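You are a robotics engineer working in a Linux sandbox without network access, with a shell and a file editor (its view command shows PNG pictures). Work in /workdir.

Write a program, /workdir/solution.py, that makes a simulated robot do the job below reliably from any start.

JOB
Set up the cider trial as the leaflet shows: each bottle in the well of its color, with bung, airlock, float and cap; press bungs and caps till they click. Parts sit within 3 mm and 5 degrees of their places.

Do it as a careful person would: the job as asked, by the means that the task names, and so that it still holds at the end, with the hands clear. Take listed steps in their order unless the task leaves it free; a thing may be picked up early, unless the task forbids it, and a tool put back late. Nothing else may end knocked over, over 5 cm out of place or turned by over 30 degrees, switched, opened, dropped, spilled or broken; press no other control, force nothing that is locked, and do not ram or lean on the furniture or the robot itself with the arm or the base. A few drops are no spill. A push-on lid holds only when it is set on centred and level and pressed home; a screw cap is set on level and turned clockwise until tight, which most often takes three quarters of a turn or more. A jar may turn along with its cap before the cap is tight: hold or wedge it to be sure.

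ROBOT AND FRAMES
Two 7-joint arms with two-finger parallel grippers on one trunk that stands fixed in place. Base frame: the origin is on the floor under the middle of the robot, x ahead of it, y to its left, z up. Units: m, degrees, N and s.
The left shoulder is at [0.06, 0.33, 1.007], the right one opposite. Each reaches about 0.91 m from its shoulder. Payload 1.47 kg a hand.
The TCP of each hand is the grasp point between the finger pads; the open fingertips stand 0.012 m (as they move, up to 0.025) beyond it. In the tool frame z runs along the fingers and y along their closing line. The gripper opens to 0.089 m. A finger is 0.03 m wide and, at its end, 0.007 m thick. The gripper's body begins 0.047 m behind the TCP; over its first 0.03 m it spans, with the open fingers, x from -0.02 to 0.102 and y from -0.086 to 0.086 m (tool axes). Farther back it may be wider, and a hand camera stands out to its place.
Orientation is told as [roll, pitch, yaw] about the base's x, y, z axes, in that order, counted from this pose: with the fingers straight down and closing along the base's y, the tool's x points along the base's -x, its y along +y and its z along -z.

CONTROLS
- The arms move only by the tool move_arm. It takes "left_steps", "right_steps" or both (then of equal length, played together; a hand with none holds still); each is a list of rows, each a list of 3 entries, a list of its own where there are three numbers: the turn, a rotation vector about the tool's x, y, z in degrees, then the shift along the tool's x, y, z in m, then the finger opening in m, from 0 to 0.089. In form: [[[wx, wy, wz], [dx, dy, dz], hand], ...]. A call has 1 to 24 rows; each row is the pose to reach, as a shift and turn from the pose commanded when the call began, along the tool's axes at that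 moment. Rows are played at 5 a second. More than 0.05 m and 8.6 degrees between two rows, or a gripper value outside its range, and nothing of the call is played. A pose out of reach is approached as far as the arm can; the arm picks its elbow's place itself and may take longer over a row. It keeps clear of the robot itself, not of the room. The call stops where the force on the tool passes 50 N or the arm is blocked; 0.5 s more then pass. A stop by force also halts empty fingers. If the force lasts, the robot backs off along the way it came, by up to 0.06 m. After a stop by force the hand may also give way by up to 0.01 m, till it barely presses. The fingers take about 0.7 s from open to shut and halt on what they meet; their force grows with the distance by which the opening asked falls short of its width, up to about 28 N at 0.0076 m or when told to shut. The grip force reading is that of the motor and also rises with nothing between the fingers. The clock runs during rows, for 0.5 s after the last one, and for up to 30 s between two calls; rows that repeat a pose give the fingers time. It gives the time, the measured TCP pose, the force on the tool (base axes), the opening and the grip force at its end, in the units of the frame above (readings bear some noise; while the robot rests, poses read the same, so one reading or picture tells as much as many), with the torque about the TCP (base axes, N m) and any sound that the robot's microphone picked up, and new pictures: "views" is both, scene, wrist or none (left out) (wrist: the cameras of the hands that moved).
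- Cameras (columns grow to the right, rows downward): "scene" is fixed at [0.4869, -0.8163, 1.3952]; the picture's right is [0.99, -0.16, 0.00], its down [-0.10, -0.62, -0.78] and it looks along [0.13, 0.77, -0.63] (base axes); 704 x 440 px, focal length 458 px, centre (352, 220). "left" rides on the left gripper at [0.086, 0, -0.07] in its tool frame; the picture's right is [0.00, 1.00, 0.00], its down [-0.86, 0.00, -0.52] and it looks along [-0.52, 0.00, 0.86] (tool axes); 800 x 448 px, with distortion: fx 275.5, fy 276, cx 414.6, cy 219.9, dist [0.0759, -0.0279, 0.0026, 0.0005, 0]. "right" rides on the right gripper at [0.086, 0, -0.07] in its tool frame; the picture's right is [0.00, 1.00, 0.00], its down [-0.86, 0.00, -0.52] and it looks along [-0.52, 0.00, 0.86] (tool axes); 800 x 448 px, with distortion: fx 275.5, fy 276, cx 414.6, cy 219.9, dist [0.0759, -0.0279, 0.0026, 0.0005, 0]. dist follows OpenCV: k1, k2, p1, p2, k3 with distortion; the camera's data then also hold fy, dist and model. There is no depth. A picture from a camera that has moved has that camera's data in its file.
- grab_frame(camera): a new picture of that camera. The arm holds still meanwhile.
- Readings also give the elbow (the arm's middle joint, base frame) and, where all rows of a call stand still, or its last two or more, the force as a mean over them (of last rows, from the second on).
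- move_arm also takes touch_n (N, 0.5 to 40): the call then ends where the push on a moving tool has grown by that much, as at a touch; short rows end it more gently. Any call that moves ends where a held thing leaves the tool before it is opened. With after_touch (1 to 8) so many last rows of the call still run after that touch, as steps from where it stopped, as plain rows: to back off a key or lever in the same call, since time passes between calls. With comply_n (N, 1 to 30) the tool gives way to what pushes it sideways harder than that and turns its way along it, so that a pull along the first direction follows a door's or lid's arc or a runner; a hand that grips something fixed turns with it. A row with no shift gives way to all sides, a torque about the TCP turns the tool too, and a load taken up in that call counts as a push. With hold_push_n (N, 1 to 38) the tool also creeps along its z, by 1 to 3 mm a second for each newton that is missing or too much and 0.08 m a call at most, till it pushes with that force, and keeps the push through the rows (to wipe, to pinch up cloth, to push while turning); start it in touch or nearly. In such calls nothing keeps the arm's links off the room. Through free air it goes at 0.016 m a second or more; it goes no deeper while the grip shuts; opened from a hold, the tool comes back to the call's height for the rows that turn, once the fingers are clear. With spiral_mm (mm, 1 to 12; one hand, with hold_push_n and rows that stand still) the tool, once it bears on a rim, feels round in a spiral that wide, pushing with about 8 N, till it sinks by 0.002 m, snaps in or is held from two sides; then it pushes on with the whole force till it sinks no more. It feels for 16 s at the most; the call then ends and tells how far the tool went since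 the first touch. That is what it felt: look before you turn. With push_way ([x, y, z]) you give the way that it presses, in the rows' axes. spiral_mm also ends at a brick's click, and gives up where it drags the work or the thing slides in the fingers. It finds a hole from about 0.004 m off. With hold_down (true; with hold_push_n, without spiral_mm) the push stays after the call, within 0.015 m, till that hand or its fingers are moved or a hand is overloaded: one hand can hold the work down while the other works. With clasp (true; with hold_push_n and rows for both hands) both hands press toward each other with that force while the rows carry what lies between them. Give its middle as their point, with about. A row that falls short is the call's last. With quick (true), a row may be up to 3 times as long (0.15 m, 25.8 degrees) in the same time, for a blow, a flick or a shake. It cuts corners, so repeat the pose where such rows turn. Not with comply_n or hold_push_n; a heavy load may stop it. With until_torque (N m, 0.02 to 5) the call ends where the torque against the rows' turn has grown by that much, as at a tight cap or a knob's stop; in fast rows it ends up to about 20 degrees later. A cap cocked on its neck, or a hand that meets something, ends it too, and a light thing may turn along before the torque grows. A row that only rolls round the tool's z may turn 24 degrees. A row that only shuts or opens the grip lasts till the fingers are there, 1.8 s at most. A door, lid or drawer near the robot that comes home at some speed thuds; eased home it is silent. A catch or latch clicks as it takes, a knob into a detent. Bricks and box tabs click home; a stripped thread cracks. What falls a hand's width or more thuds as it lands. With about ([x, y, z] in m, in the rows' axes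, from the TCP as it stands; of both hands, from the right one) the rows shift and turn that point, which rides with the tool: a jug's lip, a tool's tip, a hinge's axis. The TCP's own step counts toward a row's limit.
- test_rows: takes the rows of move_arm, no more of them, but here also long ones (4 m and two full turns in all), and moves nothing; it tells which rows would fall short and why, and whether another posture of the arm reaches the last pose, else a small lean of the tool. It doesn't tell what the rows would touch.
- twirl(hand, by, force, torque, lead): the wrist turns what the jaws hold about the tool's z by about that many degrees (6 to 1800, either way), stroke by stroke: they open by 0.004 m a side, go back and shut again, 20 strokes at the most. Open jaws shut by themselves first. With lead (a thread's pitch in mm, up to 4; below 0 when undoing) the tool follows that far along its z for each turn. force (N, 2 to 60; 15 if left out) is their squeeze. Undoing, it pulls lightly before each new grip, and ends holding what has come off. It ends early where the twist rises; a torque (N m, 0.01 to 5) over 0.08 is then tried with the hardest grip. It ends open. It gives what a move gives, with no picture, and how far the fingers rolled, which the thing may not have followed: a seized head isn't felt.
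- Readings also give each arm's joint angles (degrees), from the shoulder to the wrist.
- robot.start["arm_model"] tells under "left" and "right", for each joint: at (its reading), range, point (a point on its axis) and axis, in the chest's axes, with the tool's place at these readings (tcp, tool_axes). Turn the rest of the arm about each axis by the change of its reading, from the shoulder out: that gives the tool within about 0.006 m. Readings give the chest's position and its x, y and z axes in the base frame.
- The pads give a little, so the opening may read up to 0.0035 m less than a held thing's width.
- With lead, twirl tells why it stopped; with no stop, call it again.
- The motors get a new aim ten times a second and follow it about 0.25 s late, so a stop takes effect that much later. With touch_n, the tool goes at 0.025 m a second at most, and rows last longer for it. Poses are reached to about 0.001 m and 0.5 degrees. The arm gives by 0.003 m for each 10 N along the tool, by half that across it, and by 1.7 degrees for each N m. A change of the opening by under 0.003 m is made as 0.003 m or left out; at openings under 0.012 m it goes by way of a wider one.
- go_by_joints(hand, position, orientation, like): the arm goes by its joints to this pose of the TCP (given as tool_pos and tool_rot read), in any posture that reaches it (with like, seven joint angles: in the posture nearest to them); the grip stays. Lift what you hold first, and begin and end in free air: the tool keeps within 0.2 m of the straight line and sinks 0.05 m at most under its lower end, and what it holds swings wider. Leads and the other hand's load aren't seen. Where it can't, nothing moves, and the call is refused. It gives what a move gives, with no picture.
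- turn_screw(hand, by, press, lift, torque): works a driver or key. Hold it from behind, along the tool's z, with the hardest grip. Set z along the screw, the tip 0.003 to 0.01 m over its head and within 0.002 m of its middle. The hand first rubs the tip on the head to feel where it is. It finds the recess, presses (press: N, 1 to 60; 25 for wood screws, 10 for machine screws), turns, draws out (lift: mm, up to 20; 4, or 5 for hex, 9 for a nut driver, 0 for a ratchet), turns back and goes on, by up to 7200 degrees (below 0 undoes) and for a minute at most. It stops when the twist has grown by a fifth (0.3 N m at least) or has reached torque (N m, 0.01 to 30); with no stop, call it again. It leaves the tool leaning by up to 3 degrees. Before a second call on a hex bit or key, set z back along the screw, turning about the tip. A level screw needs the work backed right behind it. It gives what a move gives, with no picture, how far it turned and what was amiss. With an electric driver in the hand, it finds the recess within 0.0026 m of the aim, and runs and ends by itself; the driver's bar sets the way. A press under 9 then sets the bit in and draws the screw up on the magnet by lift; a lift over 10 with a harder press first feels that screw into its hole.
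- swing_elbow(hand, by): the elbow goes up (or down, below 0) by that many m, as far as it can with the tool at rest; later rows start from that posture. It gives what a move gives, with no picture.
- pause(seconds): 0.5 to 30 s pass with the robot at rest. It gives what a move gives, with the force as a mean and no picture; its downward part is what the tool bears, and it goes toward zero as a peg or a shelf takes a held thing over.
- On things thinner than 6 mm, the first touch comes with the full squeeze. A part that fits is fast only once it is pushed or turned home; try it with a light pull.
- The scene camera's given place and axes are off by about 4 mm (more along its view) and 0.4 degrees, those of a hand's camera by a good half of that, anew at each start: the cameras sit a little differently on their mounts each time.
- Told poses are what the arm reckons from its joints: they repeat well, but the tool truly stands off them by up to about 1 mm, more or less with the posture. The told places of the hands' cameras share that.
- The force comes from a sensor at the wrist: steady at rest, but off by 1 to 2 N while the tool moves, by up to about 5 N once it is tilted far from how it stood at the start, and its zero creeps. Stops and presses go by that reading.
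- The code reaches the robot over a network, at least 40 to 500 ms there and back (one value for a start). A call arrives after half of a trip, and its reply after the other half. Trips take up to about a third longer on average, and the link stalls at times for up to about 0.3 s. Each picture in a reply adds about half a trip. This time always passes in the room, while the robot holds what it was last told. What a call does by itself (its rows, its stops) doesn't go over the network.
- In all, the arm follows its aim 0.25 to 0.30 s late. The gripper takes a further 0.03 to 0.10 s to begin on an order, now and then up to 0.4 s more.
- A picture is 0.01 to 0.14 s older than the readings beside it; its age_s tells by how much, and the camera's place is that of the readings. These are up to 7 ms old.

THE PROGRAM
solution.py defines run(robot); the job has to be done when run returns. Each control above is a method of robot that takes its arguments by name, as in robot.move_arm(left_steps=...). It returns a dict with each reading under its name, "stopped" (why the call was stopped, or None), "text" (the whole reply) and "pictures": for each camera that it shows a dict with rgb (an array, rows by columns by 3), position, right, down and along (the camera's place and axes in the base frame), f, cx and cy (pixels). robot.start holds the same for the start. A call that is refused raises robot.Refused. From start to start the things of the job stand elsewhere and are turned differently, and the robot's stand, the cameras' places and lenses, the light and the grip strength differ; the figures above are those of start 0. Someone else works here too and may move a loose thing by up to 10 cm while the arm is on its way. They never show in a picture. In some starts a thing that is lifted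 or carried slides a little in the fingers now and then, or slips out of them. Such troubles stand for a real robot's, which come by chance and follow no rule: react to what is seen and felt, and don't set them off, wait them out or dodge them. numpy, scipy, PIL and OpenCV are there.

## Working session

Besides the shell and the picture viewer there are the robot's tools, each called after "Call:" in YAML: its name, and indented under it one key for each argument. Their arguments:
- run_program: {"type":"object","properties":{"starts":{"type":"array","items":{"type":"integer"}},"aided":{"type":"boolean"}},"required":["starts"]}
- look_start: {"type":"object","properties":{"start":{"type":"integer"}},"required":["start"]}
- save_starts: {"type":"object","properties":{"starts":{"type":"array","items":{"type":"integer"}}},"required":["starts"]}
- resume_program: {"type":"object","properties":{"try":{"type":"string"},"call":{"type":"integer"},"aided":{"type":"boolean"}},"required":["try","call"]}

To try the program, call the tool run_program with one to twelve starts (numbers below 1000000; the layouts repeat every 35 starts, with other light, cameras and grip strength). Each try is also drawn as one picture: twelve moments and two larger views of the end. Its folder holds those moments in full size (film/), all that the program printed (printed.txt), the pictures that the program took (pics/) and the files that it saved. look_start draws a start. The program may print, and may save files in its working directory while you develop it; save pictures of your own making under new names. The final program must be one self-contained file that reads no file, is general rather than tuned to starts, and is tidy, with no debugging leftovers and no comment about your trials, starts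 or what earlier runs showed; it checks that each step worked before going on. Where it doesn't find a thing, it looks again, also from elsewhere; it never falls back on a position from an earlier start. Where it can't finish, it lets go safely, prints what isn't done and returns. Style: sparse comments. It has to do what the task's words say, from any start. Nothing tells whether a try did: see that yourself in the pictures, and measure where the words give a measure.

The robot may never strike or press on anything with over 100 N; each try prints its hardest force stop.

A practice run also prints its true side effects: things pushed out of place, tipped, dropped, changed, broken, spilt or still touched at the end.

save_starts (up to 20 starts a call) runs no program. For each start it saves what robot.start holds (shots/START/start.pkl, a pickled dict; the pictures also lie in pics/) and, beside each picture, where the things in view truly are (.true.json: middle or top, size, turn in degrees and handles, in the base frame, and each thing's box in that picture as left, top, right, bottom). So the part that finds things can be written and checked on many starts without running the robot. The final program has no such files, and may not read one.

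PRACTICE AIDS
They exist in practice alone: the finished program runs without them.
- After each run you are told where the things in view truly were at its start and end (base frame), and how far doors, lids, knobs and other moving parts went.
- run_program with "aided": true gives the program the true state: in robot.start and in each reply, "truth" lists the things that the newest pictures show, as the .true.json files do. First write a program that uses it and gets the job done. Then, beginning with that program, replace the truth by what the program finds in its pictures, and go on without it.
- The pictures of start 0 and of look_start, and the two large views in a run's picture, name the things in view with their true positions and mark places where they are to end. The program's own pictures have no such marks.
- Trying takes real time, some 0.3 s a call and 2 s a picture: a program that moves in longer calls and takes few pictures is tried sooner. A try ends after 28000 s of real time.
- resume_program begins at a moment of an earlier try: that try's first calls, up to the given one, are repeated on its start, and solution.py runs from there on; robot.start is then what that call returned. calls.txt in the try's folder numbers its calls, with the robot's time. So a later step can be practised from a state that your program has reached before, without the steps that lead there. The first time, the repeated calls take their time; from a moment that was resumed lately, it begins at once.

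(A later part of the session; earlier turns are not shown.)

```bash
cd /workdir; cat dev/v3.py
```

```text
def standing(part):
    return abs(part.axis[2]) > 0.8


def sloped(azimuth, slope):
    return heading(azimuth) * np.cos(np.radians(slope)) + UP * np.sin(np.radians(slope))


def placed(kind, place, axis, floor):
    """A part with this axis that touches the floor, with its body over the place."""
    part = Part(kind, np.zeros(3), axis)
    return Part(kind, np.r_[(place - part.body)[:2], floor - part.bottom()], axis)


def resting(kind, place, axis, floor):
    """The same, once it has settled from that axis."""
    stays = abs(axis[2]) > 0.8 and kind is not AIRLOCK
    return placed(kind, place, UP * np.sign(axis[2]) if stays else sloped(bearing(axis), kind.slope), floor)


def filled(part, views):
    """The share of a part's silhouette that has its colour."""
    points = np.concatenate([part.body + share * (part.pieces()[0] - part.body) for share in (0.4, 0.6, 0.8)])
    values = [[0.0]]
    for view in views:
        uv = view.project(points)
        values.append(sample(view.shows(part.kind.name), uv)[view.inside(uv)])
    return float(np.concatenate(values).mean())


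def plain(part, views):
    """True if the middle of the part's top shows nothing but one colour."""
    points = part.top + rings(*((radius, 0) for radius in np.arange(0.001, 0.01, 0.002)))
    return all(np.linalg.norm(sample(view.edges(None), view.project(points)).std(0)) < 0.13 for view in views)


def hollowness(part, views):
    """How much the top face looks like an open end, a light rim round a dim inside: above 0 if it does."""
    radius, axes, values = part.kind.width / 2, lean(part.axis), []
    for view in views:
        if angle(part.axis, unit(view.eye - part.top)) < 64:
            uv = [view.project(part.top + rings((radius - inset, 0)) @ axes.T) for inset in (0.001, 0.0016, 0.0042)]
            outer, inner, inside = (np.log(sample(view.rgb, ring).sum(1) + 20) for ring in uv)
            values += list((np.maximum(outer, inner) - inside)[view.inside(uv[0])])
    return np.median(values) - 0.16 if len(values) > 20 else 0.0


def identify(kind, views, place, floors, slopes=(0,)):
    """The pose in which a part near this place best explains the pictures, and how well it does."""
    axes = [UP] + [-UP] * (kind is BUNG)
    azimuths = {BOTTLE: [], FLOAT: range(0, 180, 15), CAP: range(0, 180, 20)}.get(kind, range(0, 360, 20))
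    axes += [sloped(azimuth, kind.slope + slope) for azimuth in azimuths for slope in slopes]
    parts = [placed(kind, place, axis, floor) for axis in axes for floor in floors]
    for search, keep in ((0.016, 10), (0.008, 4), (0, 1)):
        fits = [measure(part, views, kind.fallen, search, 0.005, 0.001 if kind is BOTTLE else 0.15) for part in parts]
        scored = sorted(((quality * ramp(filled(part, views), 0.1, 0.55), part) for part, quality in fits), key=lambda s: -s[0])
        parts = [part for _, part in scored[:keep]]
    score, part = scored[0]
    if standing(part):
        axis = UP * np.sign(part.axis[2])
        level, quality = measure(Part(kind, part.middle + axis * kind.height / 2, axis), views, kind.fallen, 0.003)
        part = level if quality > score - 0.1 else part
    return part, score


def right_way_round(part, views):
    """The part, turned end for end if the pictures show its open end where its top should be."""
    if part.kind in (FLOAT, CAP):
        top, bottom = (hollowness(end, views) for end in (part, part.flipped()))
        if top > bottom:
            return part.flipped()
    return part
```

```bash
cd /workdir; sed -n 1,420p dev/m2.py
```

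```text
OPEN = 0.089
SPARE = 0.022
BOARD = 0.008
SLACK = 0.015
PRESSING_EDGE = np.array([-0.015, 0, fingertip(0.0)])


class Trouble(Exception):
    """A step did not go as planned."""


class Impasse(Trouble):
    """The same, where trying again is unlikely to help."""


def hand_points(gap):
    """Points on the fingers, the gripper's body, the camera and the wrist, in the tool frame."""
    tip, half = fingertip(gap), gap / 2
    blocks = [((-0.015, 0.015), (half, half + 0.008), (tip - 0.012, tip)),
              ((-0.015, 0.015), (half, half + 0.012), (tip - 0.045, tip - 0.012)),
              ((-0.017, 0.017), (half, half + 0.042), (-0.075, tip - 0.05)),
              ((-0.02, 0.102), (0, 0.035), (-0.077, -0.047)),
              ((-0.058, 0.11), (0, 0.04), (-0.12, -0.082)),
              ((-0.04, 0.04), (0, 0.04), (-0.2, -0.13)),
              ((-0.115, 0.045), (0, 0.055), (-0.28, -0.21))]
    points = np.concatenate([box(*(np.linspace(a, b, 2 + int((b - a) / 0.014)) for a, b in block)) for block in blocks])
    return np.concatenate([points, points * [1, -1, 1]])


def azimuth_of(tool):
    return bearing(np.cross(UP, tool[:, 1]))


def hold_tilt(part, tool):
    """The tilt at which the hand holds this part upright."""
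    x, _, z = part.axis @ tool
    return np.degrees(np.arctan2(x, -z))


def mountable(part, tool):
    return 15 < hold_tilt(part, tool) < 68 and abs(part.axis @ tool[:, 1]) < 0.3


class Grasp:
    """A way to take a part, with the fingers closing across it or, if it lies, on its ends."""

    def __init__(self, part, azimuth, tilt, spare):
        kind, self.azimuth, self.tilt, self.spare, self.width = part.kind, azimuth, tilt, spare, part.kind.width
        if standing(part):
            self.tool = lean(part.axis * np.sign(part.axis[2])) @ aim(azimuth, tilt)
        else:
            quarters = round(wrap(azimuth - bearing(part.axis)) / 90)
            self.tool = aim(bearing(part.axis) + 90 * quarters, tilt)
            self.width = kind.height if quarters % 2 else kind.width
        self.gap = min(self.width + spare, OPEN)
        level = part.bottom() + 0.0025
        if mountable(part, self.tool):
            down, slant, below = -part.axis, hold_tilt(part, self.tool), kind.grip / 2
            centre = part.top + down * below
        else:
            down, slant = -UP, tilt
            centre = part.body if self.width == kind.width else part.middle
            if standing(part):
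                centre = np.r_[centre[:2], max(level, part.middle[2] - 0.012) + 0.005]
            below = 0.005 if standing(part) else min(centre[2] - level, 0.013)
        side = 1 if slant >= 0 else -1
        behind = side * min(below * np.tan(np.radians(45 - abs(slant))), 0.015)
        corner = centre + down * below - behind * np.cross(self.tool[:, 1], down)
        self.tcp = corner - self.tool @ [-0.015 * side, 0, fingertip(self.width)]
        self.tcp += max(level - 0.0005 - self.tcp[2] - fingers_lowest(self.tool, self.width), 0) * (UP + down * [1, 1, 0])

    def renewed(self, part):
        return Grasp(part, self.azimuth, self.tilt, self.spare)

    def held(self, part):
        """The part in the tool's frame, once the fingers have centred it."""
        axis, middle = part.axis @ self.tool, (part.middle - self.tcp) @ self.tool
        axis = unit(axis * [1, 0, 1]) if abs(axis[1]) < 0.5 else np.array([0, np.sign(axis[1]), 0])
        return Part(part.kind, middle * [1, 0, 1] + axis * part.kind.height / 2, axis)


def carried(held, tcp, tool):
    return Part(held.kind, tcp + tool @ held.top, tool @ held.axis)


def fingers_lowest(tool, gap):
    return (box([-0.015, 0.015], [0], [fingertip(gap)]) @ tool[2]).min()


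class Hand:
    """One arm. tcp and tool follow the pose last commanded, from which the rows of a move count."""

    def __init__(self, robot, name):
        self.robot, self.name, self.reply = robot, name, robot.start
        self.side = 1 if name == "left" else -1
        self.shoulder = np.array(robot.start["chest position"]) + [0.06, 0.33 * self.side, 0]
        self.tcp, self.tool = self.measured()
        self.gap, self.load, self.width, self.clicked = OPEN, None, 0.0, False
        self.mount, self.gains = np.zeros(6), np.ones(3)

    def read(self, key):
        return np.array(self.reply[f"{self.name}_{key}"])

    def measured(self):
        return self.read("tool_pos"), Rotation.from_euler("xyz", self.read("tool_rot"), degrees=True).as_matrix() @ FLIP

    def radial(self, point):
        return bearing(point - self.shoulder)

    def slack(self, tcp, tool):
        """How far within the arm's reach a pose lies."""
        x, y, z = (tcp - self.shoulder) @ tool - [0, 0, 0.247]
        return 0.6488 - np.hypot(z, np.hypot(x, y) - 0.076)

    def reaches(self, tcp, tool, rise=0.0):
        return (abs(wrap(azimuth_of(tool) - self.radial(tcp))) < 116
                and min(self.slack(tcp, tool), self.slack(tcp + rise * UP, tool)) > SLACK)

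    def call(self, control, **arguments):
        try:
            reply = getattr(self.robot, control)(**arguments)
        except self.robot.Refused:
            raise Trouble("the robot refused a move")
        self.clicked |= "snap" in str(reply.get("heard"))
        return reply

    def unfold(self):
        """Brings the arm into its working posture, with the elbow up and the camera on top."""
        orientation = Rotation.from_matrix(aim(0, 30) @ FLIP).as_euler("xyz", degrees=True).tolist()
        for x, y, z in ((0.52, 0.42, 1.12), (0.58, 0.33, 1.1), (0.5, 0.25, 1.1), (0.6, 0.45, 1.15)):
            with contextlib.suppress(Trouble):
                self.reply = self.call("go_by_joints", hand=self.name, position=[x, y * self.side, z],
                                       orientation=orientation, like=[0, 0, 0, 130, 0, 0, 0])
                break
        self.tcp, self.tool = self.measured()

    def twisted(self):
        return np.abs(self.read("joint angles")[::2]).max() > 85

    def play(self, poses, **options):
        """One call through these poses. True if it ran to its end."""
        rows = [[Rotation.from_matrix(self.tool.T @ tool).as_rotvec(degrees=True).tolist(),
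                 ((tcp - self.tcp) @ self.tool).tolist(), float(self.gap)] for tcp, tool in poses]
        self.reply = self.call("move_arm", **{self.name + "_steps": rows}, views="none", **options)
        stopped = self.reply["stopped"]
        self.tcp, self.tool = self.measured() if stopped or "hold_push_n" in options else poses[-1]
        if self.load and self.read("finger_gap") < self.width - 0.004:
            self.load, self.gap = None, self.width + 0.01
            raise Trouble("it slipped out of the fingers")
        return not stopped

    def follow(self, poses, speed, rest=2, **options):
        """Moves through these poses, by at most speed a row. True if nothing stopped it."""
        rows, last = [], (self.tcp, self.tool)
        for k, (tcp, tool) in enumerate(poses):
            shift, spin = tcp - last[0], Rotation.from_matrix(last[1].T @ tool).as_rotvec()
            length = max(np.linalg.norm(shift) / speed, np.linalg.norm(spin) / np.radians(7))
            if length > 0.4 or k == len(poses) - 1:
                count = int(length) + 1
                rows += [(last[0] + shift * i / count, last[1] @ turn(spin * i / count)) for i in range(1, count + 1)]
                last = (tcp, tool)
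        rows += [last] * rest
        return all(self.play(rows[k:k + 24], **options) for k in range(0, len(rows), 24))

    def go(self, tcp, speed=0.015, **options):
        return self.follow([(tcp, self.tool)], speed, **options)

    def glide(self, poses, speed, within=0.002):
        """A move through free air, which has to arrive."""
        goal, axes = poses[-1]
        for _ in range(3):
            done = self.follow(poses, speed)
            self.tcp, self.tool = self.measured()
            miss = max(np.linalg.norm(self.tcp - goal), 0.08 * np.abs(self.tool - axes).max())
            if not done or not within < miss < 0.02:
                break
            poses, speed = poses[-1:], 0.01
        if not done or miss > 0.005:
            raise Trouble("the arm did not get through")

    def shift(self, by, speed=0.015):
        self.glide([(self.tcp + by, self.tool)], speed)

    def push(self, firm):
        """Presses down with the fingertips' edge kept on one vertical, till it has clicked and the push is firm."""
        free, back, after = self.read("contact_force"), -heading(self.radial(self.tcp)), 0
        start = self.tcp + self.tool @ PRESSING_EDGE
        for step in range(15):
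            force, (tcp, tool) = self.read("contact_force") - free, self.measured()
            after += self.clicked
            if after and (force[2] > firm or after > 2 and force[2] > 8):
                return
            sideways = force * [0.0002, 0.0003, 0] + (start - tcp - tool @ PRESSING_EDGE) * [1, 1, 0]
            if not self.go(self.tcp + sideways - 0.004 * UP + 0.0006 * (step > 0) * back, 0.0022, rest=1):
                break
        if not self.clicked:
            self.play([(self.tcp, self.tool)] * 14, hold_push_n=38, push_way=(unit(0.2 * back - UP) @ self.tool).tolist())

    def set_gap(self, gap):
        self.gap = gap
        self.play([(self.tcp, self.tool)] * 3)

    def let_go(self, gap):
        self.load = None
        self.set_gap(gap)

    def look(self):
        picture = self.call("grab_frame", camera=self.name)["pictures"][self.name]
        return View(picture, *self.measured(), self.read("finger_gap"), self.mount, self.gains)

    def adjust(self, views, table):
        """Sets the camera's white balance by the table top and its mount by the open fingers."""
        wood = colours_at(views[-1], box(np.arange(0.55, 0.85, 0.01), np.arange(-0.22, 0.22, 0.01), [table]))
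        self.gains = np.array([180, 143, 93]) / np.median(wood[(wood[:, 0] > 1.3 * wood[:, 2]) & (wood[:, 0] > 50)], 0)
        self.mount = calibrate([self.renew(view) for view in views])[0]
        return [self.renew(view) for view in views]

    def renew(self, view):
        return View(view.lens, view.tcp, view.tool, view.gap, self.mount, self.gains)


def cells(points):
    index = np.rint((points[..., :2] - GRID[0, 0, :2]) / STEP).astype(int)
    return np.clip(index[..., 0], 0, GRID.shape[0] - 1), np.clip(index[..., 1], 0, GRID.shape[1] - 1)


def raise_ground(ground, points):
    mask = np.zeros(ground.shape, np.uint8)
    cv2.fillConvexPoly(mask, cv2.convexHull(np.int32(np.column_stack(cells(points)[::-1]))), 1)
    np.maximum(ground, mask * np.float32(points[:, 2].max()), out=ground)


def widen(ground, margin, how=cv2.MORPH_DILATE):
    return cv2.morphologyEx(ground, how, np.uint8(disc(margin) > 0.4))


def patches(mask, radius):
    """The convex hulls of those patches of a mask that are wider than a disc."""
    solid = widen(widen(np.uint8(mask), 0.01, cv2.MORPH_CLOSE), radius, cv2.MORPH_OPEN)
    count, labels = cv2.connectedComponents(solid)
    hulls = np.zeros(mask.shape, np.float32)
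    for label in range(1, count):
        raise_ground(hulls, GRID[labels == label] + UP)
    return hulls


def depth_inside(mask):
    return cv2.distanceTransform(np.uint8(mask), cv2.DIST_L2, 5) * STEP


def overlap(ground, points, tcp, tool):
    """How far these points of the tool frame would lie under the ground's surface."""
    points = tcp + points @ tool.T
    return (ground[cells(points)] - points[:, 2]).max()


class Site:
    """A well and the parts that stand in it so far."""

    def __init__(self, colour, mouth):
        self.colour, self.mouth, self.parts = colour, mouth, []

    def base(self):
        """The part that takes the next one; the cap goes onto the airlock, like the float."""
        return self.parts[min(len(self.parts), 3) - 1]

    def seat(self):
        return self.base().top if self.parts else self.mouth

    def home(self, kind):
        return Part(kind, self.seat() + (kind.height - kind.sink) * UP)


class Job:
    def __init__(self, robot):
        self.robot = robot
        self.hands = [Hand(robot, "left"), Hand(robot, "right")]
        self.active = self.hands[0]
        self.table = 0.74
        self.fixed = np.full(GRID.shape[:2], self.table + 0.16, np.float32)
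        self.loose, self.sites = [], []
        self.failed = []

    # Moving

    def known(self):
        return self.loose + [part for site in self.sites for part in site.parts]

    def ground(self, margin=0.0, without=()):
        """The height of everything known, with each thing grown sideways by the margin."""
        ground = self.fixed.copy()
        if self.sites:
            raise_ground(ground, block_corners(self.block))
        for part in self.known():
            if part not in without:
                for piece in part.pieces():
                    raise_ground(ground, piece)
        return widen(ground, margin) if margin else ground

    def use(self, hand):
        if self.active is not hand:
            self.park(self.active)
        self.active = hand

    def park(self, hand):
        tcp = np.array([0.5, 0.48 * hand.side, 1.1])
        self.travel(hand, tcp, aim(hand.radial(tcp), 30))

    def travel(self, hand, goal, tool):
        """Goes to a pose over all that stands between; a load is kept as low as that allows."""
        ends = [azimuth_of(hand.tool), azimuth_of(tool)]
        first, last = (turn(np.radians(-azimuth) * UP) @ axes for azimuth, axes in zip(ends, (hand.tool, tool)))
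        spin = Rotation.from_matrix(first.T @ last).as_rotvec()
        length = apart(goal, hand.tcp) + 0.12 * (np.radians(abs(ends[1] - ends[0])) + np.linalg.norm(spin))
        points = hand_points(hand.width if hand.load else max(hand.gap, hand.read("finger_gap")))
        if hand.load:
            points = np.concatenate([points, hand.load.points()])
        margin = 0.011 if hand.load else 0.02
        ground, poses = self.ground(margin + 0.003), []
        shares = np.linspace(0, 1, int(length / 0.01) + 2)
        for share in shares:
            tcp = hand.tcp + share * (goal - hand.tcp)
            axes = turn(np.radians(np.interp(share, [0, 1], ends)) * UP) @ first @ turn(share * spin)
            if hand.load:
                tcp[2] = min(hand.tcp[2], goal[2])
            if 0 < share < 1 and not (hand.load and hand.load.kind is BOTTLE):
                leans = (axes @ turn([0, np.radians(by), 0]) for by in sorted(range(-60, 61, 2), key=abs))
                axes = next((leant for leant in leans if hand.slack(tcp, leant) > SLACK / 2), axes)
            poses.append((tcp + max(overlap(ground, points, tcp, axes) + margin, 0) * UP, axes))
        heights = np.array([tcp[2] for tcp, _ in poses])
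        heights[[0, -1]] = np.maximum(heights[[0, -1]], [hand.tcp[2], goal[2]])
        heights = (heights - 1.5 * length * np.abs(shares[:, None] - shares)).max(1)
        heights = np.minimum(np.maximum.accumulate(heights), np.maximum.accumulate(heights[::-1])[::-1])
        poses = [(np.r_[tcp[:2], z], axes) for (tcp, axes), z in zip(poses, heights)]
        hand.glide(poses[:1] * 2 + poses + [(goal, tool)], 0.02 if hand.load else 0.04)

    def overlook(self, hand, point, height=0.17):
        """A picture from above the point, or from as near to there as the arm gets."""
        self.use(hand)
        if hand.twisted():
            self.park(hand)
            hand.unfold()
        ground, points, azimuth = self.ground(0.015), hand_points(OPEN), hand.radial(point)
        for back, tilt in itertools.product(np.arange(0, 0.6, 0.02), (30, 35, 40, 45, 50)):
            tool = aim(azimuth, tilt)
            tcp = point + height * UP - back * heading(azimuth) - tool @ [0.086, 0, -0.07]
            tcp = tcp + max(overlap(ground, points, tcp, tool) + 0.02, 0) * UP
            if hand.reaches(tcp, tool):
                break
        hand.gap = OPEN
        self.travel(hand, tcp, tool)
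        return hand.look()

    def nearest_hand(self, point):
        return min(self.hands, key=lambda hand: apart(hand.shoulder, point) - 0.08 * (hand is self.active))

    # Finding things

    def survey(self):
        for hand in self.hands:
            hand.unfold()
        views = []
        for hand in self.hands[::-1]:
            self.use(hand)
            taken = []
            for x, y, z in ((0.58, 0.33, 1.05), (0.66, 0.2, 1.0), (0.62, 0.05, 1.0)):
                tcp = np.array([x, y * hand.side, z])
                self.travel(hand, tcp, aim(hand.radial(tcp), 45))
                taken.append(hand.look())
            views += hand.adjust(taken, self.table)
        for y in (0.0, 0.3, -0.3, 0.15, -0.15, 0.5, -0.5, None):
            if self.take_stock(views) or y is None:
                break
            point = np.array([0.72, y, self.table])
            views.append(self.overlook(self.nearest_hand(point), point, 0.35))
        if not self.sites:
            raise Trouble("the block was not found")
        self.map_table(views)

    def take_stock(self, views):
        """Finds the block and the parts. True if all are there."""
        block, quality = find_block(views, self.table + BLOCK_SIZE[2])
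        if quality < 0.5:
            return False
        self.table, loose = block[2] - BLOCK_SIZE[2], []
        for kind in (BOTTLE, BUNG, CAP, AIRLOCK, FLOAT):
            loose += find_standing(kind, views, self.table + BOARD, loose)[:3]
        self.block, self.loose = block, loose
        self.sites = [Site(colour, None) for colour in well_tints(views, block)]
        self.move_block(block)
        bottles = [part for part in loose if part.kind is BOTTLE]
        for bottle in bottles:
            bottle.colour = label_tint(views, bottle.top, [other.top for other in bottles if other is not bottle])
        return len(loose) == 15 and all(np.linalg.norm(thing.colour) > 0.15 for thing in bottles + self.sites)

    def move_block(self, block):
        block[3] -= np.pi * round((block[3] - self.block[3]) / np.pi)
        origin, axes = block_pose(block)
        for site, mouth in zip(self.sites, origin + WELLS @ axes.T):
            for part in site.parts:
                part.top = part.top + mouth - site.mouth
            site.mouth = mouth
        self.block = block

    def map_table(self, views):
        """Marks the bare table top, the boards under the parts, the airlocks' rack and what stands behind."""
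        tops = np.array([part.top for part in self.loose] + [self.block[:3]])
        block = np.zeros(GRID.shape[:2], np.float32)
        raise_ground(block, block_corners(self.block, 0.012))
        wood = np.max([np.prod(layer(view, "wood", self.table), axis=0) for view in views], axis=0)
        bare = cv2.blur(wood, (3, 3)) > 0.5
        near = np.min([apart(GRID, part.top) for part in self.loose], axis=0, initial=1) < 0.07
        board = patches(near & ~bare & (block == 0), 0.012) > 0
        self.floors = [(bare | (block > 0)) & ~board & (GRID[..., 0] > tops[:, 0].min() - 0.05), board]
        self.fixed = np.float32(self.table + BOARD * board)
        row = [part.top for part in self.loose if part.kind is AIRLOCK]
        if len(row) > 1:
            along = unit(max((a - b for a, b in itertools.combinations(row, 2)), key=np.linalg.norm) * [1, 1, 0])
```

```bash
cd /workdir; sed -n 420,830p dev/m2.py
```

```text
            along = unit(max((a - b for a, b in itertools.combinations(row, 2)), key=np.linalg.norm) * [1, 1, 0])
            ends = box([-0.032, 0.032], [-0.016, 0.016], [-0.055]) @ [along, np.cross(UP, along), UP]
            raise_ground(self.fixed, np.concatenate([top + ends for top in row]))
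        behind = ~bare & ~board & (block == 0) & (GRID[..., 0] > tops[:, 0].max() + 0.04) & (np.abs(GRID[..., 1]) < 0.56)
        inside = depth_inside(widen(patches(behind, 0.022), 0.015))
        self.fixed = np.maximum(self.fixed, (inside > 0) * np.minimum(self.table + 0.06 + 1.7 * inside, self.table + 0.3))

    def look_past(self, point, height):
        """A picture from above the point with the known parts left out."""
        view = self.overlook(self.nearest_hand(point), point, height)
        for part in self.known():
            for piece in part.pieces():
                view.hide(piece)
        return view

    def search(self, part):
        """Looks for a part that has moved or fallen, close by at first and then all over the table."""
        kind, views, tried = part.kind, [], []
        start = np.r_[np.clip(self.active.tcp[0], 0.62, 0.8), self.active.tcp[1], self.table]
        sweep = box([0.6, 0.8], np.arange(-0.6, 0.61, 0.2), [self.table])
        ground = self.ground(without=self.known())
        possible = (widen(np.uint8(self.floors[0] | self.floors[1]), 0.02) > 0) & (ground < self.table + 0.05)
        if kind in (AIRLOCK, FLOAT):
            possible &= np.abs(ground - self.block[2]) > 1e-5
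        for point in [start + [0, -0.07, 0], start + [0, 0.07, 0], *sorted(sweep, key=lambda p: apart(p, start))]:
            views = views[-3:] + [self.look_past(point, 0.32)]
            if len(views) < 2:
                continue
            raised = ground + (0.05 if kind is BOTTLE else 0.013)
            places = [(part.body, part.bottom())] * (not tried)
            places += [(place, ground[cells(place)])
                       for _, place in spots(views, kind.name, min(kind.width / 2, 0.015), [raised], 4, possible)]
            guesses = [identify(kind, views, place, [floor]) for place, floor in places
                       if all(apart(place, other) > 0.02 for other in tried)]
            for guess, score in sorted(guesses, key=lambda g: -g[1])[:2]:
                if score > 0.35 and all(apart(guess.body, other) > 0.01 for other in tried):
                    found, score = self.examine(guess)
                    if score > 0.58:
                        part.move(found)
                        return self.loose.append(part)
                    tried.append(guess.body)
        raise Impasse("it was not found")

    def examine(self, guess):
        """Tells from close pictures how a part lies."""
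        top = guess.summit()
        azimuth = self.nearest_hand(top).radial(top)
        views = [self.look_past(top + reach * heading(azimuth + off), 0.17)
                 for off, reach in ((180, 0.08), (75, 0.09), (-75, 0.09))]
        part, score = identify(guess.kind, views, guess.body, self.table + np.array([0.002, 0.012, 0.023, 0.034]), (0, -25, 25))
        if score > 0.58 and part.kind in (FLOAT, CAP) and not standing(part):
            views += [self.look_past(end.top + 0.085 * heading(bearing(end.axis)), 0.135) for end in (part, part.flipped())]
            part = measure(part, views, part.kind.fallen, 0, 0.002, 0.05)[0]
        return right_way_round(part, views), score

    # Planning

    def grasps(self, hand, part, grounds):
        """The grasps that this hand can reach and has room for, amply or barely, best first, as (cost, grasp)."""
        radial, bottom = hand.radial(part.middle), part.bottom()
        grounds = [np.where(ground < bottom + 0.005, np.minimum(ground, bottom), ground) for ground in grounds]
        best = 60 if part.axis[2] < -0.8 else 30
        if standing(part):
            ways = itertools.product(radial + np.arange(-105, 106, 15), (30, 35, 40, 45, 20, 60))
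        else:
            ways = itertools.product(bearing(part.axis) + np.arange(0, 360, 90), (30, 45, 60, 15, 0, -15, -25, -30))
        found = []
        for azimuth, tilt in ways:
            for ground, spare, cost in zip(grounds, (SPARE, 0.01), (0, 2)):
                grasp = Grasp(part, azimuth, tilt, spare)
                if (hand.reaches(grasp.tcp, grasp.tool, 0.08)
                        and overlap(ground, hand_points(grasp.gap), grasp.tcp, grasp.tool) < 0):
                    cost += abs(wrap(azimuth - radial)) / 60 + abs(tilt - best) / 60 + (grasp.width != part.kind.width)
                    cost += apart(hand.shoulder, part.top) / 2
                    cost += 1.5 * sum(abs(wrap(azimuth - before)) < 25 for before in self.failed)
                    found.append((cost, grasp))
                    break
        return sorted(found, key=lambda f: f[0])

    def delivery(self, hand, held, site, ground):
        """The azimuth from which the hand can set what it holds into the site, or None."""
        kind, tilt = held.kind, hold_tilt(held, np.eye(3))
        for off in (0, 15, -15, 30, -30, 45, -45, 60, -60):
            azimuth = hand.radial(site.mouth) + off
            tool = aim(azimuth, tilt)
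            tcp = site.seat() + (kind.height - min(kind.sink, 0.026)) * UP - tool @ held.top
            if hand.reaches(tcp, tool, 0.05) and overlap(ground, hand_points(kind.width + SPARE), tcp, tool) < 0:
                return azimuth
        return None

    def surroundings(self, part, site):
        """The ground round a part, with and without a margin, and the ground round its site."""
        return [self.ground(0.003, [part]), self.ground(0, [part])], self.ground(0.003, [part] + site.parts)

    def direct_plan(self, part, site, near, around):
        """The best (cost, hand, grasp) that takes the part straight to the site, or None."""
        plans = []
        for hand in self.hands:
            for cost, grasp in self.grasps(hand, part, near):
                if mountable(part, grasp.tool) and self.delivery(hand, grasp.held(part), site, around) is not None:
                    plans.append((cost + 0.05 * (hand is not self.active), hand, grasp))
                    break
        return min(plans, key=lambda plan: plan[0], default=None)

    def free_spots(self, part):
        """Places on the table or a board, well back from the edges, where a part can be set down."""
        ground = self.ground(without=[part])
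        room = np.max([depth_inside(floor & (ground < self.table + height + 0.004))
                       for floor, height in zip(self.floors, (0, BOARD))], axis=0)
        score = (room > 0.048) * (np.abs(GRID[..., 1]) < 0.5) * (1 + 10 * np.minimum(room, 0.08) - GRID[..., 0])
        return [place + ground[cells(place)] * UP for _, place in peaks(score * (GRID[..., 0] < 0.76), GRID, 0.06, 14)]

    def setting(self, held, spot, tool):
        """Where the TCP is when the held part, or else a fingertip, meets the floor at the spot."""
        part = carried(held, np.zeros(3), tool)
        return spot - part.body * [1, 1, 0] - min(part.bottom(), fingers_lowest(tool, part.kind.width) - 0.002) * UP

    def settings(self, hand, held, spots_free, ground):
        """The ways to set down what a hand holds, as (cost, spot, tool, the pose in which it comes to rest)."""
        kind, upright = held.kind, hold_tilt(held, np.eye(3))
        ends = [0] if kind is BOTTLE else [0, 90 - kind.slope, 180]
        tilts = {np.clip(round(wrap(upright - end)), -30, 60) for end in ends} | {30}
        points = hand_points(min(max(kind.width, abs(held.axis[1]) * kind.height) + SPARE, OPEN))
        for spot, off, tilt in itertools.product(spots_free, range(-105, 106, 21), tilts):
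            tool = aim(hand.radial(spot) + off, tilt)
            tcp, axis = self.setting(held, spot, tool), tool @ held.axis
            if hand.reaches(tcp, tool, 0.08) and overlap(ground, points, tcp, tool) < 0:
                rest = resting(kind, spot, axis, spot[2])
                if kind is not BOTTLE or axis[2] > 0.99:
                    cost = abs(off) / 120 + abs(tilt - 30) / 120 + angle(axis, rest.axis) / 15 + (1 - rest.axis[2]) ** 2
                    yield cost, spot, tool, rest

    def plan(self, part, site):
        """(hand, grasp, None) to mount the part now, or (hand, grasp, (spot, tool)) to set it down better first."""
        near, around = self.surroundings(part, site)
        direct = self.direct_plan(part, site, near, around)
        if direct:
            return direct[1], direct[2], None
        options, spots_free = [], self.free_spots(part)
        for hand in self.hands:
            for cost, grasp in self.grasps(hand, part, near)[:4]:
                for more, spot, tool, rest in self.settings(hand, grasp.held(part), spots_free, near[0]):
                    if apart(spot, part.body) > 0.05 or angle(rest.axis, part.axis) > 30:
                        options.append((cost + more + 2 * apart(spot, part.body), rest, (hand, grasp, (spot, tool))))
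        if not options:
            raise Impasse("no hand can get at it")
        options.sort(key=lambda option: option[0])
        tried = set()
        for cost, rest, move in options:
            key = (*move[2][0], *rest.axis.round(1))
            if key not in tried and cost < options[0][0] + 2.5 and self.direct_plan(rest, site, near[:1], around):
                return move
            tried.add(key)
        return options[0][2]

    # Handling

    def refine(self, part, views, allowed):
        """Measures a part anew; it has to be about where it was."""
        upright = part.axis[2] > 0.995
        sights, swing = (part.kind.close, 0.001) if upright else (part.kind.fallen, 0.03 if standing(part) else 0.1)
        pose, quality = measure(part, views[-1:], sights, 0.012, 0.001, swing)
        if quality < 0.5:
            raise Trouble("it is not where it was")
        if part.kind in (FLOAT, CAP) and hollowness(pose, views[-1:]) > 0:
            part.move(pose.flipped())
            return False
        moved = apart(pose.middle, part.middle) > allowed
        part.move(pose if moved else measure(pose, views, sights, 0, 0.003, swing)[0])
        return not moved

    def pick(self, hand, part, grasp):
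        """Takes the part. False if it turned out to stand a little elsewhere."""
        views = [self.overlook(hand, part.summit())]
        if not self.refine(part, views, 0.009):
            return False
        grasp = grasp.renewed(part)
        above = part.summit()[2] + 0.01 - grasp.tcp[2] - fingers_lowest(grasp.tool, grasp.width)
        hand.gap = grasp.gap
        self.travel(hand, grasp.tcp + above * UP, grasp.tool)
        for rest in (above, 0):
            views.append(hand.look())
            if not self.refine(part, views, 0.004):
                return False
            grasp = grasp.renewed(part)
            path = [(grasp.tcp + above * UP, grasp.tool), (grasp.tcp, grasp.tool)]
            if rest and not hand.follow(path, 0.006, touch_n=8):
                self.failed.append(grasp.azimuth)
                raise Trouble("a finger met something")
        grasp.tcp, grasp.tool = views[-1].tcp, views[-1].tool
        hand.set_gap(0.0)
        hand.width = float(hand.read("finger_gap"))
        if not -(0.01 if part.kind is BUNG else 0.004) < hand.width - grasp.width < 0.004:
            self.failed.append(grasp.azimuth)
            hand.let_go(grasp.gap)
            raise Trouble("the fingers did not close on it")
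        hand.load = grasp.held(part)
        self.loose.remove(part)
        return True

    def put_down(self, hand, part, spot, tool):
        tcp = self.setting(hand.load, spot, tool)
        self.travel(hand, tcp + 0.02 * UP, tool)
        hand.go(tcp - 0.008 * UP, 0.003, touch_n=4)
        self.release(hand, part, resting(part.kind, spot, tool @ hand.load.axis, spot[2]))
        self.loose.append(part)

    def release(self, hand, part, pose):
        part.move(pose)
        hand.let_go(min(max(hand.width, part.kind.width) + SPARE, OPEN))
        hand.shift((part.summit()[2] + 0.015 - hand.tcp[2] - fingers_lowest(hand.tool, hand.gap)) * UP, 0.01)

    def sight_seat(self, site, view):
        """Measures the opening that the held part is to enter. False if the block has been moved."""
        if site.parts:
            base = site.base()
            pose, quality = measure(base, [view], base.kind.close, 0.006, 0.0005)
            if quality > 0.6:
                base.move(pose)
                return True
        else:
            block, quality = fit_block([view], self.block, 0.006, [0.003, 0.003, 0.001, 0.01])
            if quality > 0.5:
                self.move_block(block)
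                return True
        block, quality = find_block([view], self.block[2])
        before = site.mouth
        if quality > 0.45:
            self.move_block(block)
        elif not site.parts:
            raise Trouble("the block is not where it was")
        return apart(site.mouth, before) < 0.004

    def sight_load(self, hand, view):
        """Measures how the part sits in the fingers now. False if it has turned in them."""
        before = carried(hand.load, view.tcp, view.tool)
        now, quality = measure_held(before, view)
        turned = quality > 0.6 and angle(now.axis, before.axis) > 2.5
        if quality > 0.6:
            axis = now.axis if turned else before.axis
            hand.load = Part(now.kind, (now.top - view.tcp) @ view.tool, unit(axis @ view.tool * [1, 0, 1]))
        return not turned

    def line_up(self, hand, site):
        """Holds the part upright just short of the site, sights both and gives the TCP at which they meet."""
        kind = hand.load.kind
        for _ in range(4):
            azimuth = self.delivery(hand, hand.load, site, self.ground(0.003, site.parts))
            if azimuth is None:
                raise Trouble("it cannot be set in as it is held")
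            tilt = hold_tilt(hand.load, np.eye(3))
            tool, back = aim(azimuth, tilt), (0.055 + 0.002 * max(tilt - 45, 0)) * heading(azimuth)
            self.travel(hand, site.seat() + (kind.height + 0.02) * UP - back - tool @ hand.load.top, tool)
            view = hand.look()
            if self.sight_load(hand, view) & self.sight_seat(site, view):
                break
        return site.seat() - hand.tool @ (hand.load.top - kind.height * hand.load.axis)

    def insert(self, hand, part, site):
        kind = part.kind
        depth, force, enough = {BOTTLE: (0.032, 14, 0.02), BUNG: (0.019, 11, 0.006), AIRLOCK: (0.027, 5, 0.014),
                                FLOAT: (0.019, 5, 0.014), CAP: (0.011, 5, 0.003)}[kind]
        for nudge in ((0, 0), (0, 0), (0.002, 0), (-0.002, 0), (0, 0.002), (0, -0.002)):
            entry, tool = self.line_up(hand, site) + np.r_[nudge, 0], hand.tool
            hand.glide([(entry + 0.018 * UP, tool), (entry + 0.005 * UP, tool)], 0.012, 0.0006)
            hand.go(entry - depth * UP - 0.002 * (kind is BUNG) * heading(hand.radial(entry)), 0.002, touch_n=force)
            if (entry - hand.measured()[0])[2] > enough:
                return self.release(hand, part, site.home(kind))
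            hand.glide([(entry + 0.015 * UP, tool)], 0.008)
        raise Trouble("it does not go in")

    def seated(self, part, site):
        """Looks whether the part stands in its seat. If it is there at all, it counts as found."""
        kind, home = part.kind, site.home(part.kind)
        hand = max(self.hands, key=lambda h: (self.pressing(h, home.top, 0) is not None, h is self.active))
        across = np.cross(UP, heading(hand.radial(home.top)))
        views = [self.overlook(hand, home.top + side * across, 0.15) for side in (-0.025, 0.025)]
        pose, quality = measure(home, views, kind.seated, 0.004, 0.004)
        rise = (pose.top - home.top)[2]
        good = quality > 0.55 and apart(pose.top, home.top) < 0.004 and -0.005 < rise < (0.012 if kind is BUNG else 0.005)
        if kind is FLOAT:
            good = good and plain(pose, views)
        if good:
            part.move(pose if kind in (BUNG, CAP) else Part(kind, np.r_[pose.top[:2], home.top[2]]))
        else:
            pose, quality = max((measure(Part(kind, home.top + share * kind.sink * UP), views, kind.fallen, 0.012, 0.005, 0.15)
                                 for share in (0.3, 0.8)), key=lambda f: f[1])
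            if quality * filled(pose, views) ** 0.5 < 0.6:
                return False
            part.move(pose)
        self.loose.append(part)
        return good

    def pressing(self, hand, point, off):
        """The pose in which the shut fingertips touch the point, or None if it is out of reach."""
        for tilt in (30, 35, 40, 45):
            tool = aim(hand.radial(point) + off, tilt)
            tcp = point - tool @ PRESSING_EDGE
            if hand.reaches(tcp, tool, 0.05):
                return tcp, tool
        return None

    def press(self, part, site):
        """Presses a bung or cap home, from other sides too if need be. True once it has clicked."""
        hand = self.active
        for off, ahead in ((0, 0), (60, 0), (-60, 0), (0, 0.005), (0, -0.005)):
            pose = self.pressing(hand, part.top + ahead * heading(hand.radial(part.top)), off)
            if pose:
                hand.gap = 0.0
                self.travel(hand, pose[0] + 0.025 * UP, pose[1])
                hand.glide([(pose[0] + 0.003 * UP, pose[1])], 0.015, 0.001)
                hand.push(24 if part.kind is BUNG else 8)
                hand.glide([(pose[0] + 0.015 * UP, pose[1])], 0.01)
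                if hand.clicked:
                    part.move(Part(part.kind, np.r_[part.top[:2], site.home(part.kind).top[2]]))
                    return True
        return False

    def recover(self, part):
        """Leaves the hand empty and clear after trouble."""
        hand = self.active
        hand.go(hand.tcp + 0.04 * UP)
        if hand.load:
            ways = list(self.settings(hand, hand.load, self.free_spots(part), self.ground(0.003)))
            if not ways:
                raise Trouble("there is no place to set it down")
            self.put_down(hand, part, *min(ways, key=lambda way: way[0] + 2 * apart(way[1], hand.tcp))[1:3])

    def mount(self, part, site):
        """Sets one part into a site, whatever happens to it on the way."""
        self.failed, troubles, trouble = [], [], None
        for hand in self.hands:
            hand.clicked = False
        for _ in range(16):
            try:
                if trouble:
                    self.loose = [other for other in self.loose if other is not part]
                    self.recover(part)
                    trouble = None
                if part not in self.loose and apart(self.active.tcp, site.mouth) < 0.09 and self.seated(part, site):
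                    if part.kind not in (BUNG, CAP) or self.press(part, site):
                        self.loose.remove(part)
                        return site.parts.append(part)
                if part not in self.loose:
                    self.search(part)
                hand, grasp, stop = self.plan(part, site)
                if not self.pick(hand, part, grasp):
                    continue
                if stop:
                    self.put_down(hand, part, *stop)
                else:
                    self.insert(hand, part, site)
            except Trouble as error:
                trouble = str(error)
                print(f"The {part.kind.name}: {trouble}.")
                troubles.append(trouble)
                if troubles.count(trouble) >= (2 if isinstance(error, Impasse) else 4):
                    break
        self.recover(part)

    def choose(self, kind, site):
        """The part for this site: the bottle of its colour, or else the one that is easiest to bring."""
        parts = [part for part in self.loose if part.kind is kind]
        if kind is BOTTLE:
            sites = [site] + [other for other in self.sites if other is not site and not other.parts]
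            parts += [Part(kind, site.mouth) for _ in sites[len(parts):]]
            return max(itertools.permutations(parts), key=lambda order: sum(
                unit(part.colour + 1e-9) @ unit(other.colour) for part, other in zip(order, sites)))[0]

        def cost(part):
            plan = self.direct_plan(part, site, *self.surroundings(part, site))
            return (plan[0] if plan else 10) + part.top[0]

        return min(parts, key=cost, default=Part(kind, site.mouth))

    def work(self):
        self.survey()
        for level, kind in enumerate(KINDS):
            supply = np.mean([part.top for part in self.loose if part.kind is kind] or [self.block[:3]], axis=0)
            for site in 2 * sorted(self.sites, key=lambda site: -apart(site.mouth, supply)):
                if len(site.parts) == level:
                    self.mount(self.choose(kind, site), site)

    def finish(self):
        """Lowers whatever is still held till it touches, lets go and takes the hand away."""
        hand = self.active
        if hand.load:
            with contextlib.suppress(Trouble):
                hand.go(np.r_[hand.tcp[:2], self.table], 0.005, touch_n=4)
            hand.let_go(min(hand.width + SPARE, OPEN))
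        self.park(hand)


def run(robot):
    job = Job(robot)
    for step in (job.work, job.finish):
        try:
            step()
        except Trouble as trouble:
            print(f"Stopped, as {trouble}.")
    for number, count in enumerate([len(site.parts) for site in job.sites] or [0, 0, 0], 1):
        if count < len(KINDS):
            print(f"Not done in well {number}: {', '.join(kind.name for kind in KINDS[count:])}.")
```

```bash
cd /workdir; cat dev/wrap.py; cat dev/ed.py; cat dev/ev.sh; cat dev/why.py; cat dev/lg.py; cat dev/show.py; cat dev/t18.py; ls runs | tail -30
```

```text
# ---- dev harness
import pickle, builtins, time, traceback
np.set_printoptions(suppress=True, precision=4, linewidth=220)
OUT = open('out.txt', 'w'); LOG = []; STATE = {'tag': '', 't': 0, 'truth': None}
def note(*a): builtins.print('%6.1f' % STATE['t'], *a, file=OUT, flush=True)
def print(*a): note('PRINT', *a); builtins.print(*a)
class Spy:
    def __init__(s, r): s.r = r; s.start = r.start; s.Refused = r.Refused
    def __getattr__(s, k):
        f = getattr(s.r, k)
        def g(**kw):
            r = f(**kw)
            e = {a: b for a, b in r.items() if a not in ('pictures', 'text')}; e['call'] = k; e['tag'] = STATE['tag']
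            e['pics'] = {c: {a: b for a, b in p.items() if a != 'rgb'} for c, p in r['pictures'].items()}
            e.setdefault('truth', None); STATE['t'] = r.get('time_s', STATE['t']); STATE['truth'] = e['truth'] or STATE['truth']
            if r.get('heard'): note('   heard', r['heard'])
            if r.get('stopped'): note('   stopped', r['stopped'][:90])
            LOG.append(e); return r
        return g
def brief(x):
    if isinstance(x, Part): return '%s%s%s' % (x.kind.name, x.top.round(4), '' if x.axis[2] > .9999 else x.axis.round(2))
    if isinstance(x, Hand): return x.name
    if isinstance(x, Grasp): return 'G(%.0f,%.0f,w%.0f%s)' % (x.azimuth, x.tilt, x.width * 1000, 't' * (x.spare < .02))
    if isinstance(x, (tuple, list)): return '(' + ' '.join(brief(y) for y in x) + ')'
    if isinstance(x, np.ndarray): return str(x.round(3)) if x.ndim == 1 else 'R(%.0f,%.0f)' % (azimuth_of(x), np.degrees(np.arctan2(x[2, 0], -x[2, 2]))) if x.shape == (3, 3) else ''
    if isinstance(x, float): return '%.3f' % x
    if isinstance(x, Site): return 'site%s' % x.mouth[:2].round(3)
    if isinstance(x, (View, Job)): return ''
    return x.name if isinstance(x, Kind) else str(x)
DEPTH = [0]
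def traced(name, f, tagged=True):
    def g(*a, **k):
        old = STATE['tag']
        if tagged: STATE['tag'] = name + ' ' + ' '.join(x.kind.name for x in a if isinstance(x, Part)); note(' ' * DEPTH[0] + '>' + name, '#%d' % len(LOG), *map(brief, a))
        DEPTH[0] += 1; t0 = time.process_time()
        try:
            r = f(*a, **k)
            if r is not None and (tagged or not old.startswith(('survey', 'search', 'examine')) or name == 'identify'): note(' ' * DEPTH[0] + '=' + name, brief(r), *(['cpu %.0fs' % (time.process_time() - t0)] if time.process_time() - t0 > 3 else []))
            return r
        finally: STATE['tag'] = old; DEPTH[0] -= 1
    return g
for n in ('survey', 'mount', 'search', 'examine', 'plan', 'pick', 'put_down', 'insert', 'seated', 'press', 'recover'): setattr(Job, n, traced(n, getattr(Job, n)))
for n in ('measure', 'measure_held', 'identify'): globals()[n] = traced(n, globals()[n], False)
_release = Job.release
def release(s, hand, part, pose):
    note('    release at', hand.measured()[0], 'F', hand.read('contact_force'), 'part z %.4f' % carried(hand.load, *hand.measured()).top[2]); return _release(s, hand, part, pose)
Job.release = release
_unfold = Hand.unfold
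def unfold(s):
    a = s.read('joint angles'); _unfold(s); note('   unfold', s.name, a.round(), s.read('joint angles').round())
Hand.unfold = unfold

def run(robot, _run=run):
    global JOB
    try: _run(Spy(robot))
    except Exception: note(traceback.format_exc()); raise
    finally:
        pickle.dump(LOG, open('log.pkl', 'wb'))
_adjust = Hand.adjust
def adjust(s, *a):
    r = _adjust(s, *a); STATE.setdefault('cal', {})[s.name] = (s.mount, s.gains); pickle.dump(STATE['cal'], open('cal.pkl', 'wb')); return r
Hand.adjust = adjust
class Ed:
    def __init__(s,f): s.f='/workdir/dev/'+f;s.s=open(s.f).read()
    def rep(s,a,b):
        assert s.s.count(a)==1,(s.s.count(a),a)
        s.s=s.s.replace(a,b)
    def between(s,a,b,new):
        i=s.s.index(a);j=s.s.index(b,i) if b else len(s.s)
        s.s=s.s[:i]+new+s.s[j:]
    def __enter__(s): return s
    def __exit__(s,t,*a):
        if t is None: open(s.f,'w').write(s.s)
#!/bin/bash
# ev.sh RUN : compact event list
for r in /workdir/runs/$1; do echo "== $(basename $r)"; grep "DROP\|HOOK\|unfold\|PRINT\|=examine\|heard thud\|passed its\|=plan.*R(\|Error" $r/out.txt | sed 's/PRINT The //; s/  */ /g' | cut -c1-${3:-110} | head -${2:-22}; done
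from lg import *
import re
for r in sorted(glob.glob('/workdir/runs/'+sys.argv[1])):
    G=L(os.path.basename(r)) if 0 else pickle.load(open(r+'/log.pkl','rb'))
    T=[float(l.split()[0]) for l in open(r+'/out.txt') if 'did not get through' in l]
    for i,e in enumerate(G):
        K=[k for k in e if 'out of reach' in k]
        if K or e.get('time_s') in T:
            h=K[0].split()[0] if K else max(('left','right'),key=lambda h:np.abs(np.array(e[h+'_tool_pos'])-[.5,.48*(1 if h=='left' else -1),1.1]).max())
            R=Rotation.from_euler('xyz',e[h+'_tool_rot'],degrees=True).as_matrix()@FLIP
            print(r[-7:],i,e['time_s'],'FAIL'*(e['time_s'] in T),e['tag'],h,np.round(e[h+'_tool_pos'],2),'az%.0f t%.0f'%(azimuth_of(R),np.degrees(np.arctan2(R[2,0],-R[2,2]))),np.int32(e[h+'_joint angles']),re.sub(r'\(1 is.*?\)|^row.*?\(','',e[K[0]])[:90] if K else (e['stopped'] or '')[10:70])
import pickle,sys,numpy as np,glob
from core import *
np.set_printoptions(suppress=True,precision=4,linewidth=220)
def L(run): return pickle.load(open(glob.glob('/workdir/runs/'+run)[0]+'/log.pkl','rb'))
NAME={'bottle':'bottle','bung':'rubber bung','airlock':'airlock','float':'airlock float','cap':'dust cap','block':'block'}
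def show(run,a,b,h,kind=None):
    G=L(run);sh=np.array([.06,.33 if h=='left' else -.33,1.007])
    for i in range(a,b):
        e=G[i]
        if 'time_s' not in e: continue
        p=np.array(e[h+'_tool_pos']);R=Rotation.from_euler('xyz',e[h+'_tool_rot'],degrees=True).as_matrix()@FLIP
        x,y,z=(p-sh)@R-[0,0,.247];s=''
        if kind and e['truth']:
            T=[t for t in e['truth'] if t['name'].endswith(NAME[kind])]
            if T: t=min(T,key=lambda t:np.linalg.norm(p-t['centre']));s='%s %d'%(t['centre'],t['tilt'])
        print(i,e['time_s'],p,'az%.0f t%.0f'%(azimuth_of(R),np.degrees(np.arctan2(R[2,0],-R[2,2]))),'sl%.0f'%(1000*(.6488-np.hypot(z,np.hypot(x,y)-.076))),'F',np.round(e[h+'_contact_force'],1),'g',e[h+'_finger_gap'],np.int32(e[h+'_joint angles']),s,(e['stopped'] or '')[10:50],[k for k in e if 'short' in k or 'reach' in k] or '')
if __name__=='__main__': show(sys.argv[1],int(sys.argv[2]),int(sys.argv[3]),*sys.argv[4:])
# show.py RUN t0 t1 kind x y [w] : crops round the nearest thing of a kind
from ev2 import *
import sys
r=runs(sys.argv[1])[0];t0,t1=map(float,sys.argv[2:4]);k=sys.argv[4];p=np.array(list(map(float,sys.argv[5].split(','))));O=[];w=int(sys.argv[6]) if len(sys.argv)>6 else 80
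for d in load(r):
    if t0<=d['read']['time_s']<=t1 and things(d,k):
        v=view(d);t=closest(d,k,p);print(d['read']['time_s'],d['tag'],t['centre'],t['tilt']);O.append(crop(v,np.array(t['centre']),w,110/w))
sheet('/workdir/pics/a.png',O[:15],5)
from t16 import *
import copy
def stage(J,level):
    """all sites filled up to level (count of parts)"""
    for k,kind in enumerate(KINDS[:level]):
        J.loose=[p for p in J.loose if p.kind is not kind]
        for s in J.sites: s.parts.append(s.home(kind))
    return J
_J={}
def fresh(r,level):
    if r not in _J:
        fn='/tmp/job_%s.pkl'%os.path.basename(r)
        if not os.path.exists(fn):
            J,D,ok=job(r);pickle.dump(dict(block=J.block,table=J.table,fixed=J.fixed,floors=J.floors,loose=[(p.kind.name,p.top) for p in J.loose],mouths=[s.mouth for s in J.sites]),open(fn,'wb'))
        _J[r]=pickle.load(open(fn,'rb'))
    d=_J[r];J=Job(R);J.block,J.table,J.fixed,J.floors=d['block'],d['table'],d['fixed'],d['floors']
    J.loose=[Part(KD[k],t) for k,t in d['loose']];J.sites=[Site(None,m) for m in d['mouths']]
    return stage(J,level)
if __name__=='__main__':
  r=runs('023_start6')[0]
  for kind,lv in((FLOAT,3),(CAP,4),(AIRLOCK,2),(BUNG,1)):
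    J=fresh(r,lv);site=J.sites[1];near=J.ground(.003);around=J.ground(.003,site.parts)
    for hand in J.hands:
        s=''
        for yaw in range(0,360,30):
            p=resting(kind,np.array([.6,-.1]),heading(yaw),J.table)
            G=[g for c,g in J.grasps(hand,p,near) if mountable(p,g.tool)]
            s+=' %d:%s'%(yaw,','.join('%d%s'%(g.tilt,'+' if J.delivery(hand,g.held(p),site,around) is not None else '-') for g in G))
        print(kind.name,hand.name,s)
    p=resting(kind,np.array([.6,-.1]),heading(60),J.table)
    for t in(-30,-25,-15):
        g=Grasp(p,60,t);P=g.tcp+hand_points(g.gap)@g.tool.T;i=P[:,2].argmin();print('   ',t,g.tcp,'lowest',P[i,2]-J.table,hand_points(g.gap)[i],hold_tilt(p,g.tool))
    p=resting(kind,np.array([.6,-.1]),-UP,J.table)
    for t in(45,60,65):
        g=Grasp(p,30,t);P=g.tcp+hand_points(g.gap)@g.tool.T;i=P[:,2].argmin();print('   inv',t,g.tcp,'lowest',P[i,2]-J.table,hand_points(g.gap)[i])
018_start12
018_start13
018_start14
018_start15
018_start16
018_start17
018_start18
018_start19
018_start8
018_start9
019_start0
020_start0
021_start22
021_start3
022_start1
022_start22
022_start3
022_start5
023_start11
023_start13
023_start15
023_start2
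023_start4
023_start6
023_start7
023_start9
024_start20
024_start21
024_start23
024_start24
```

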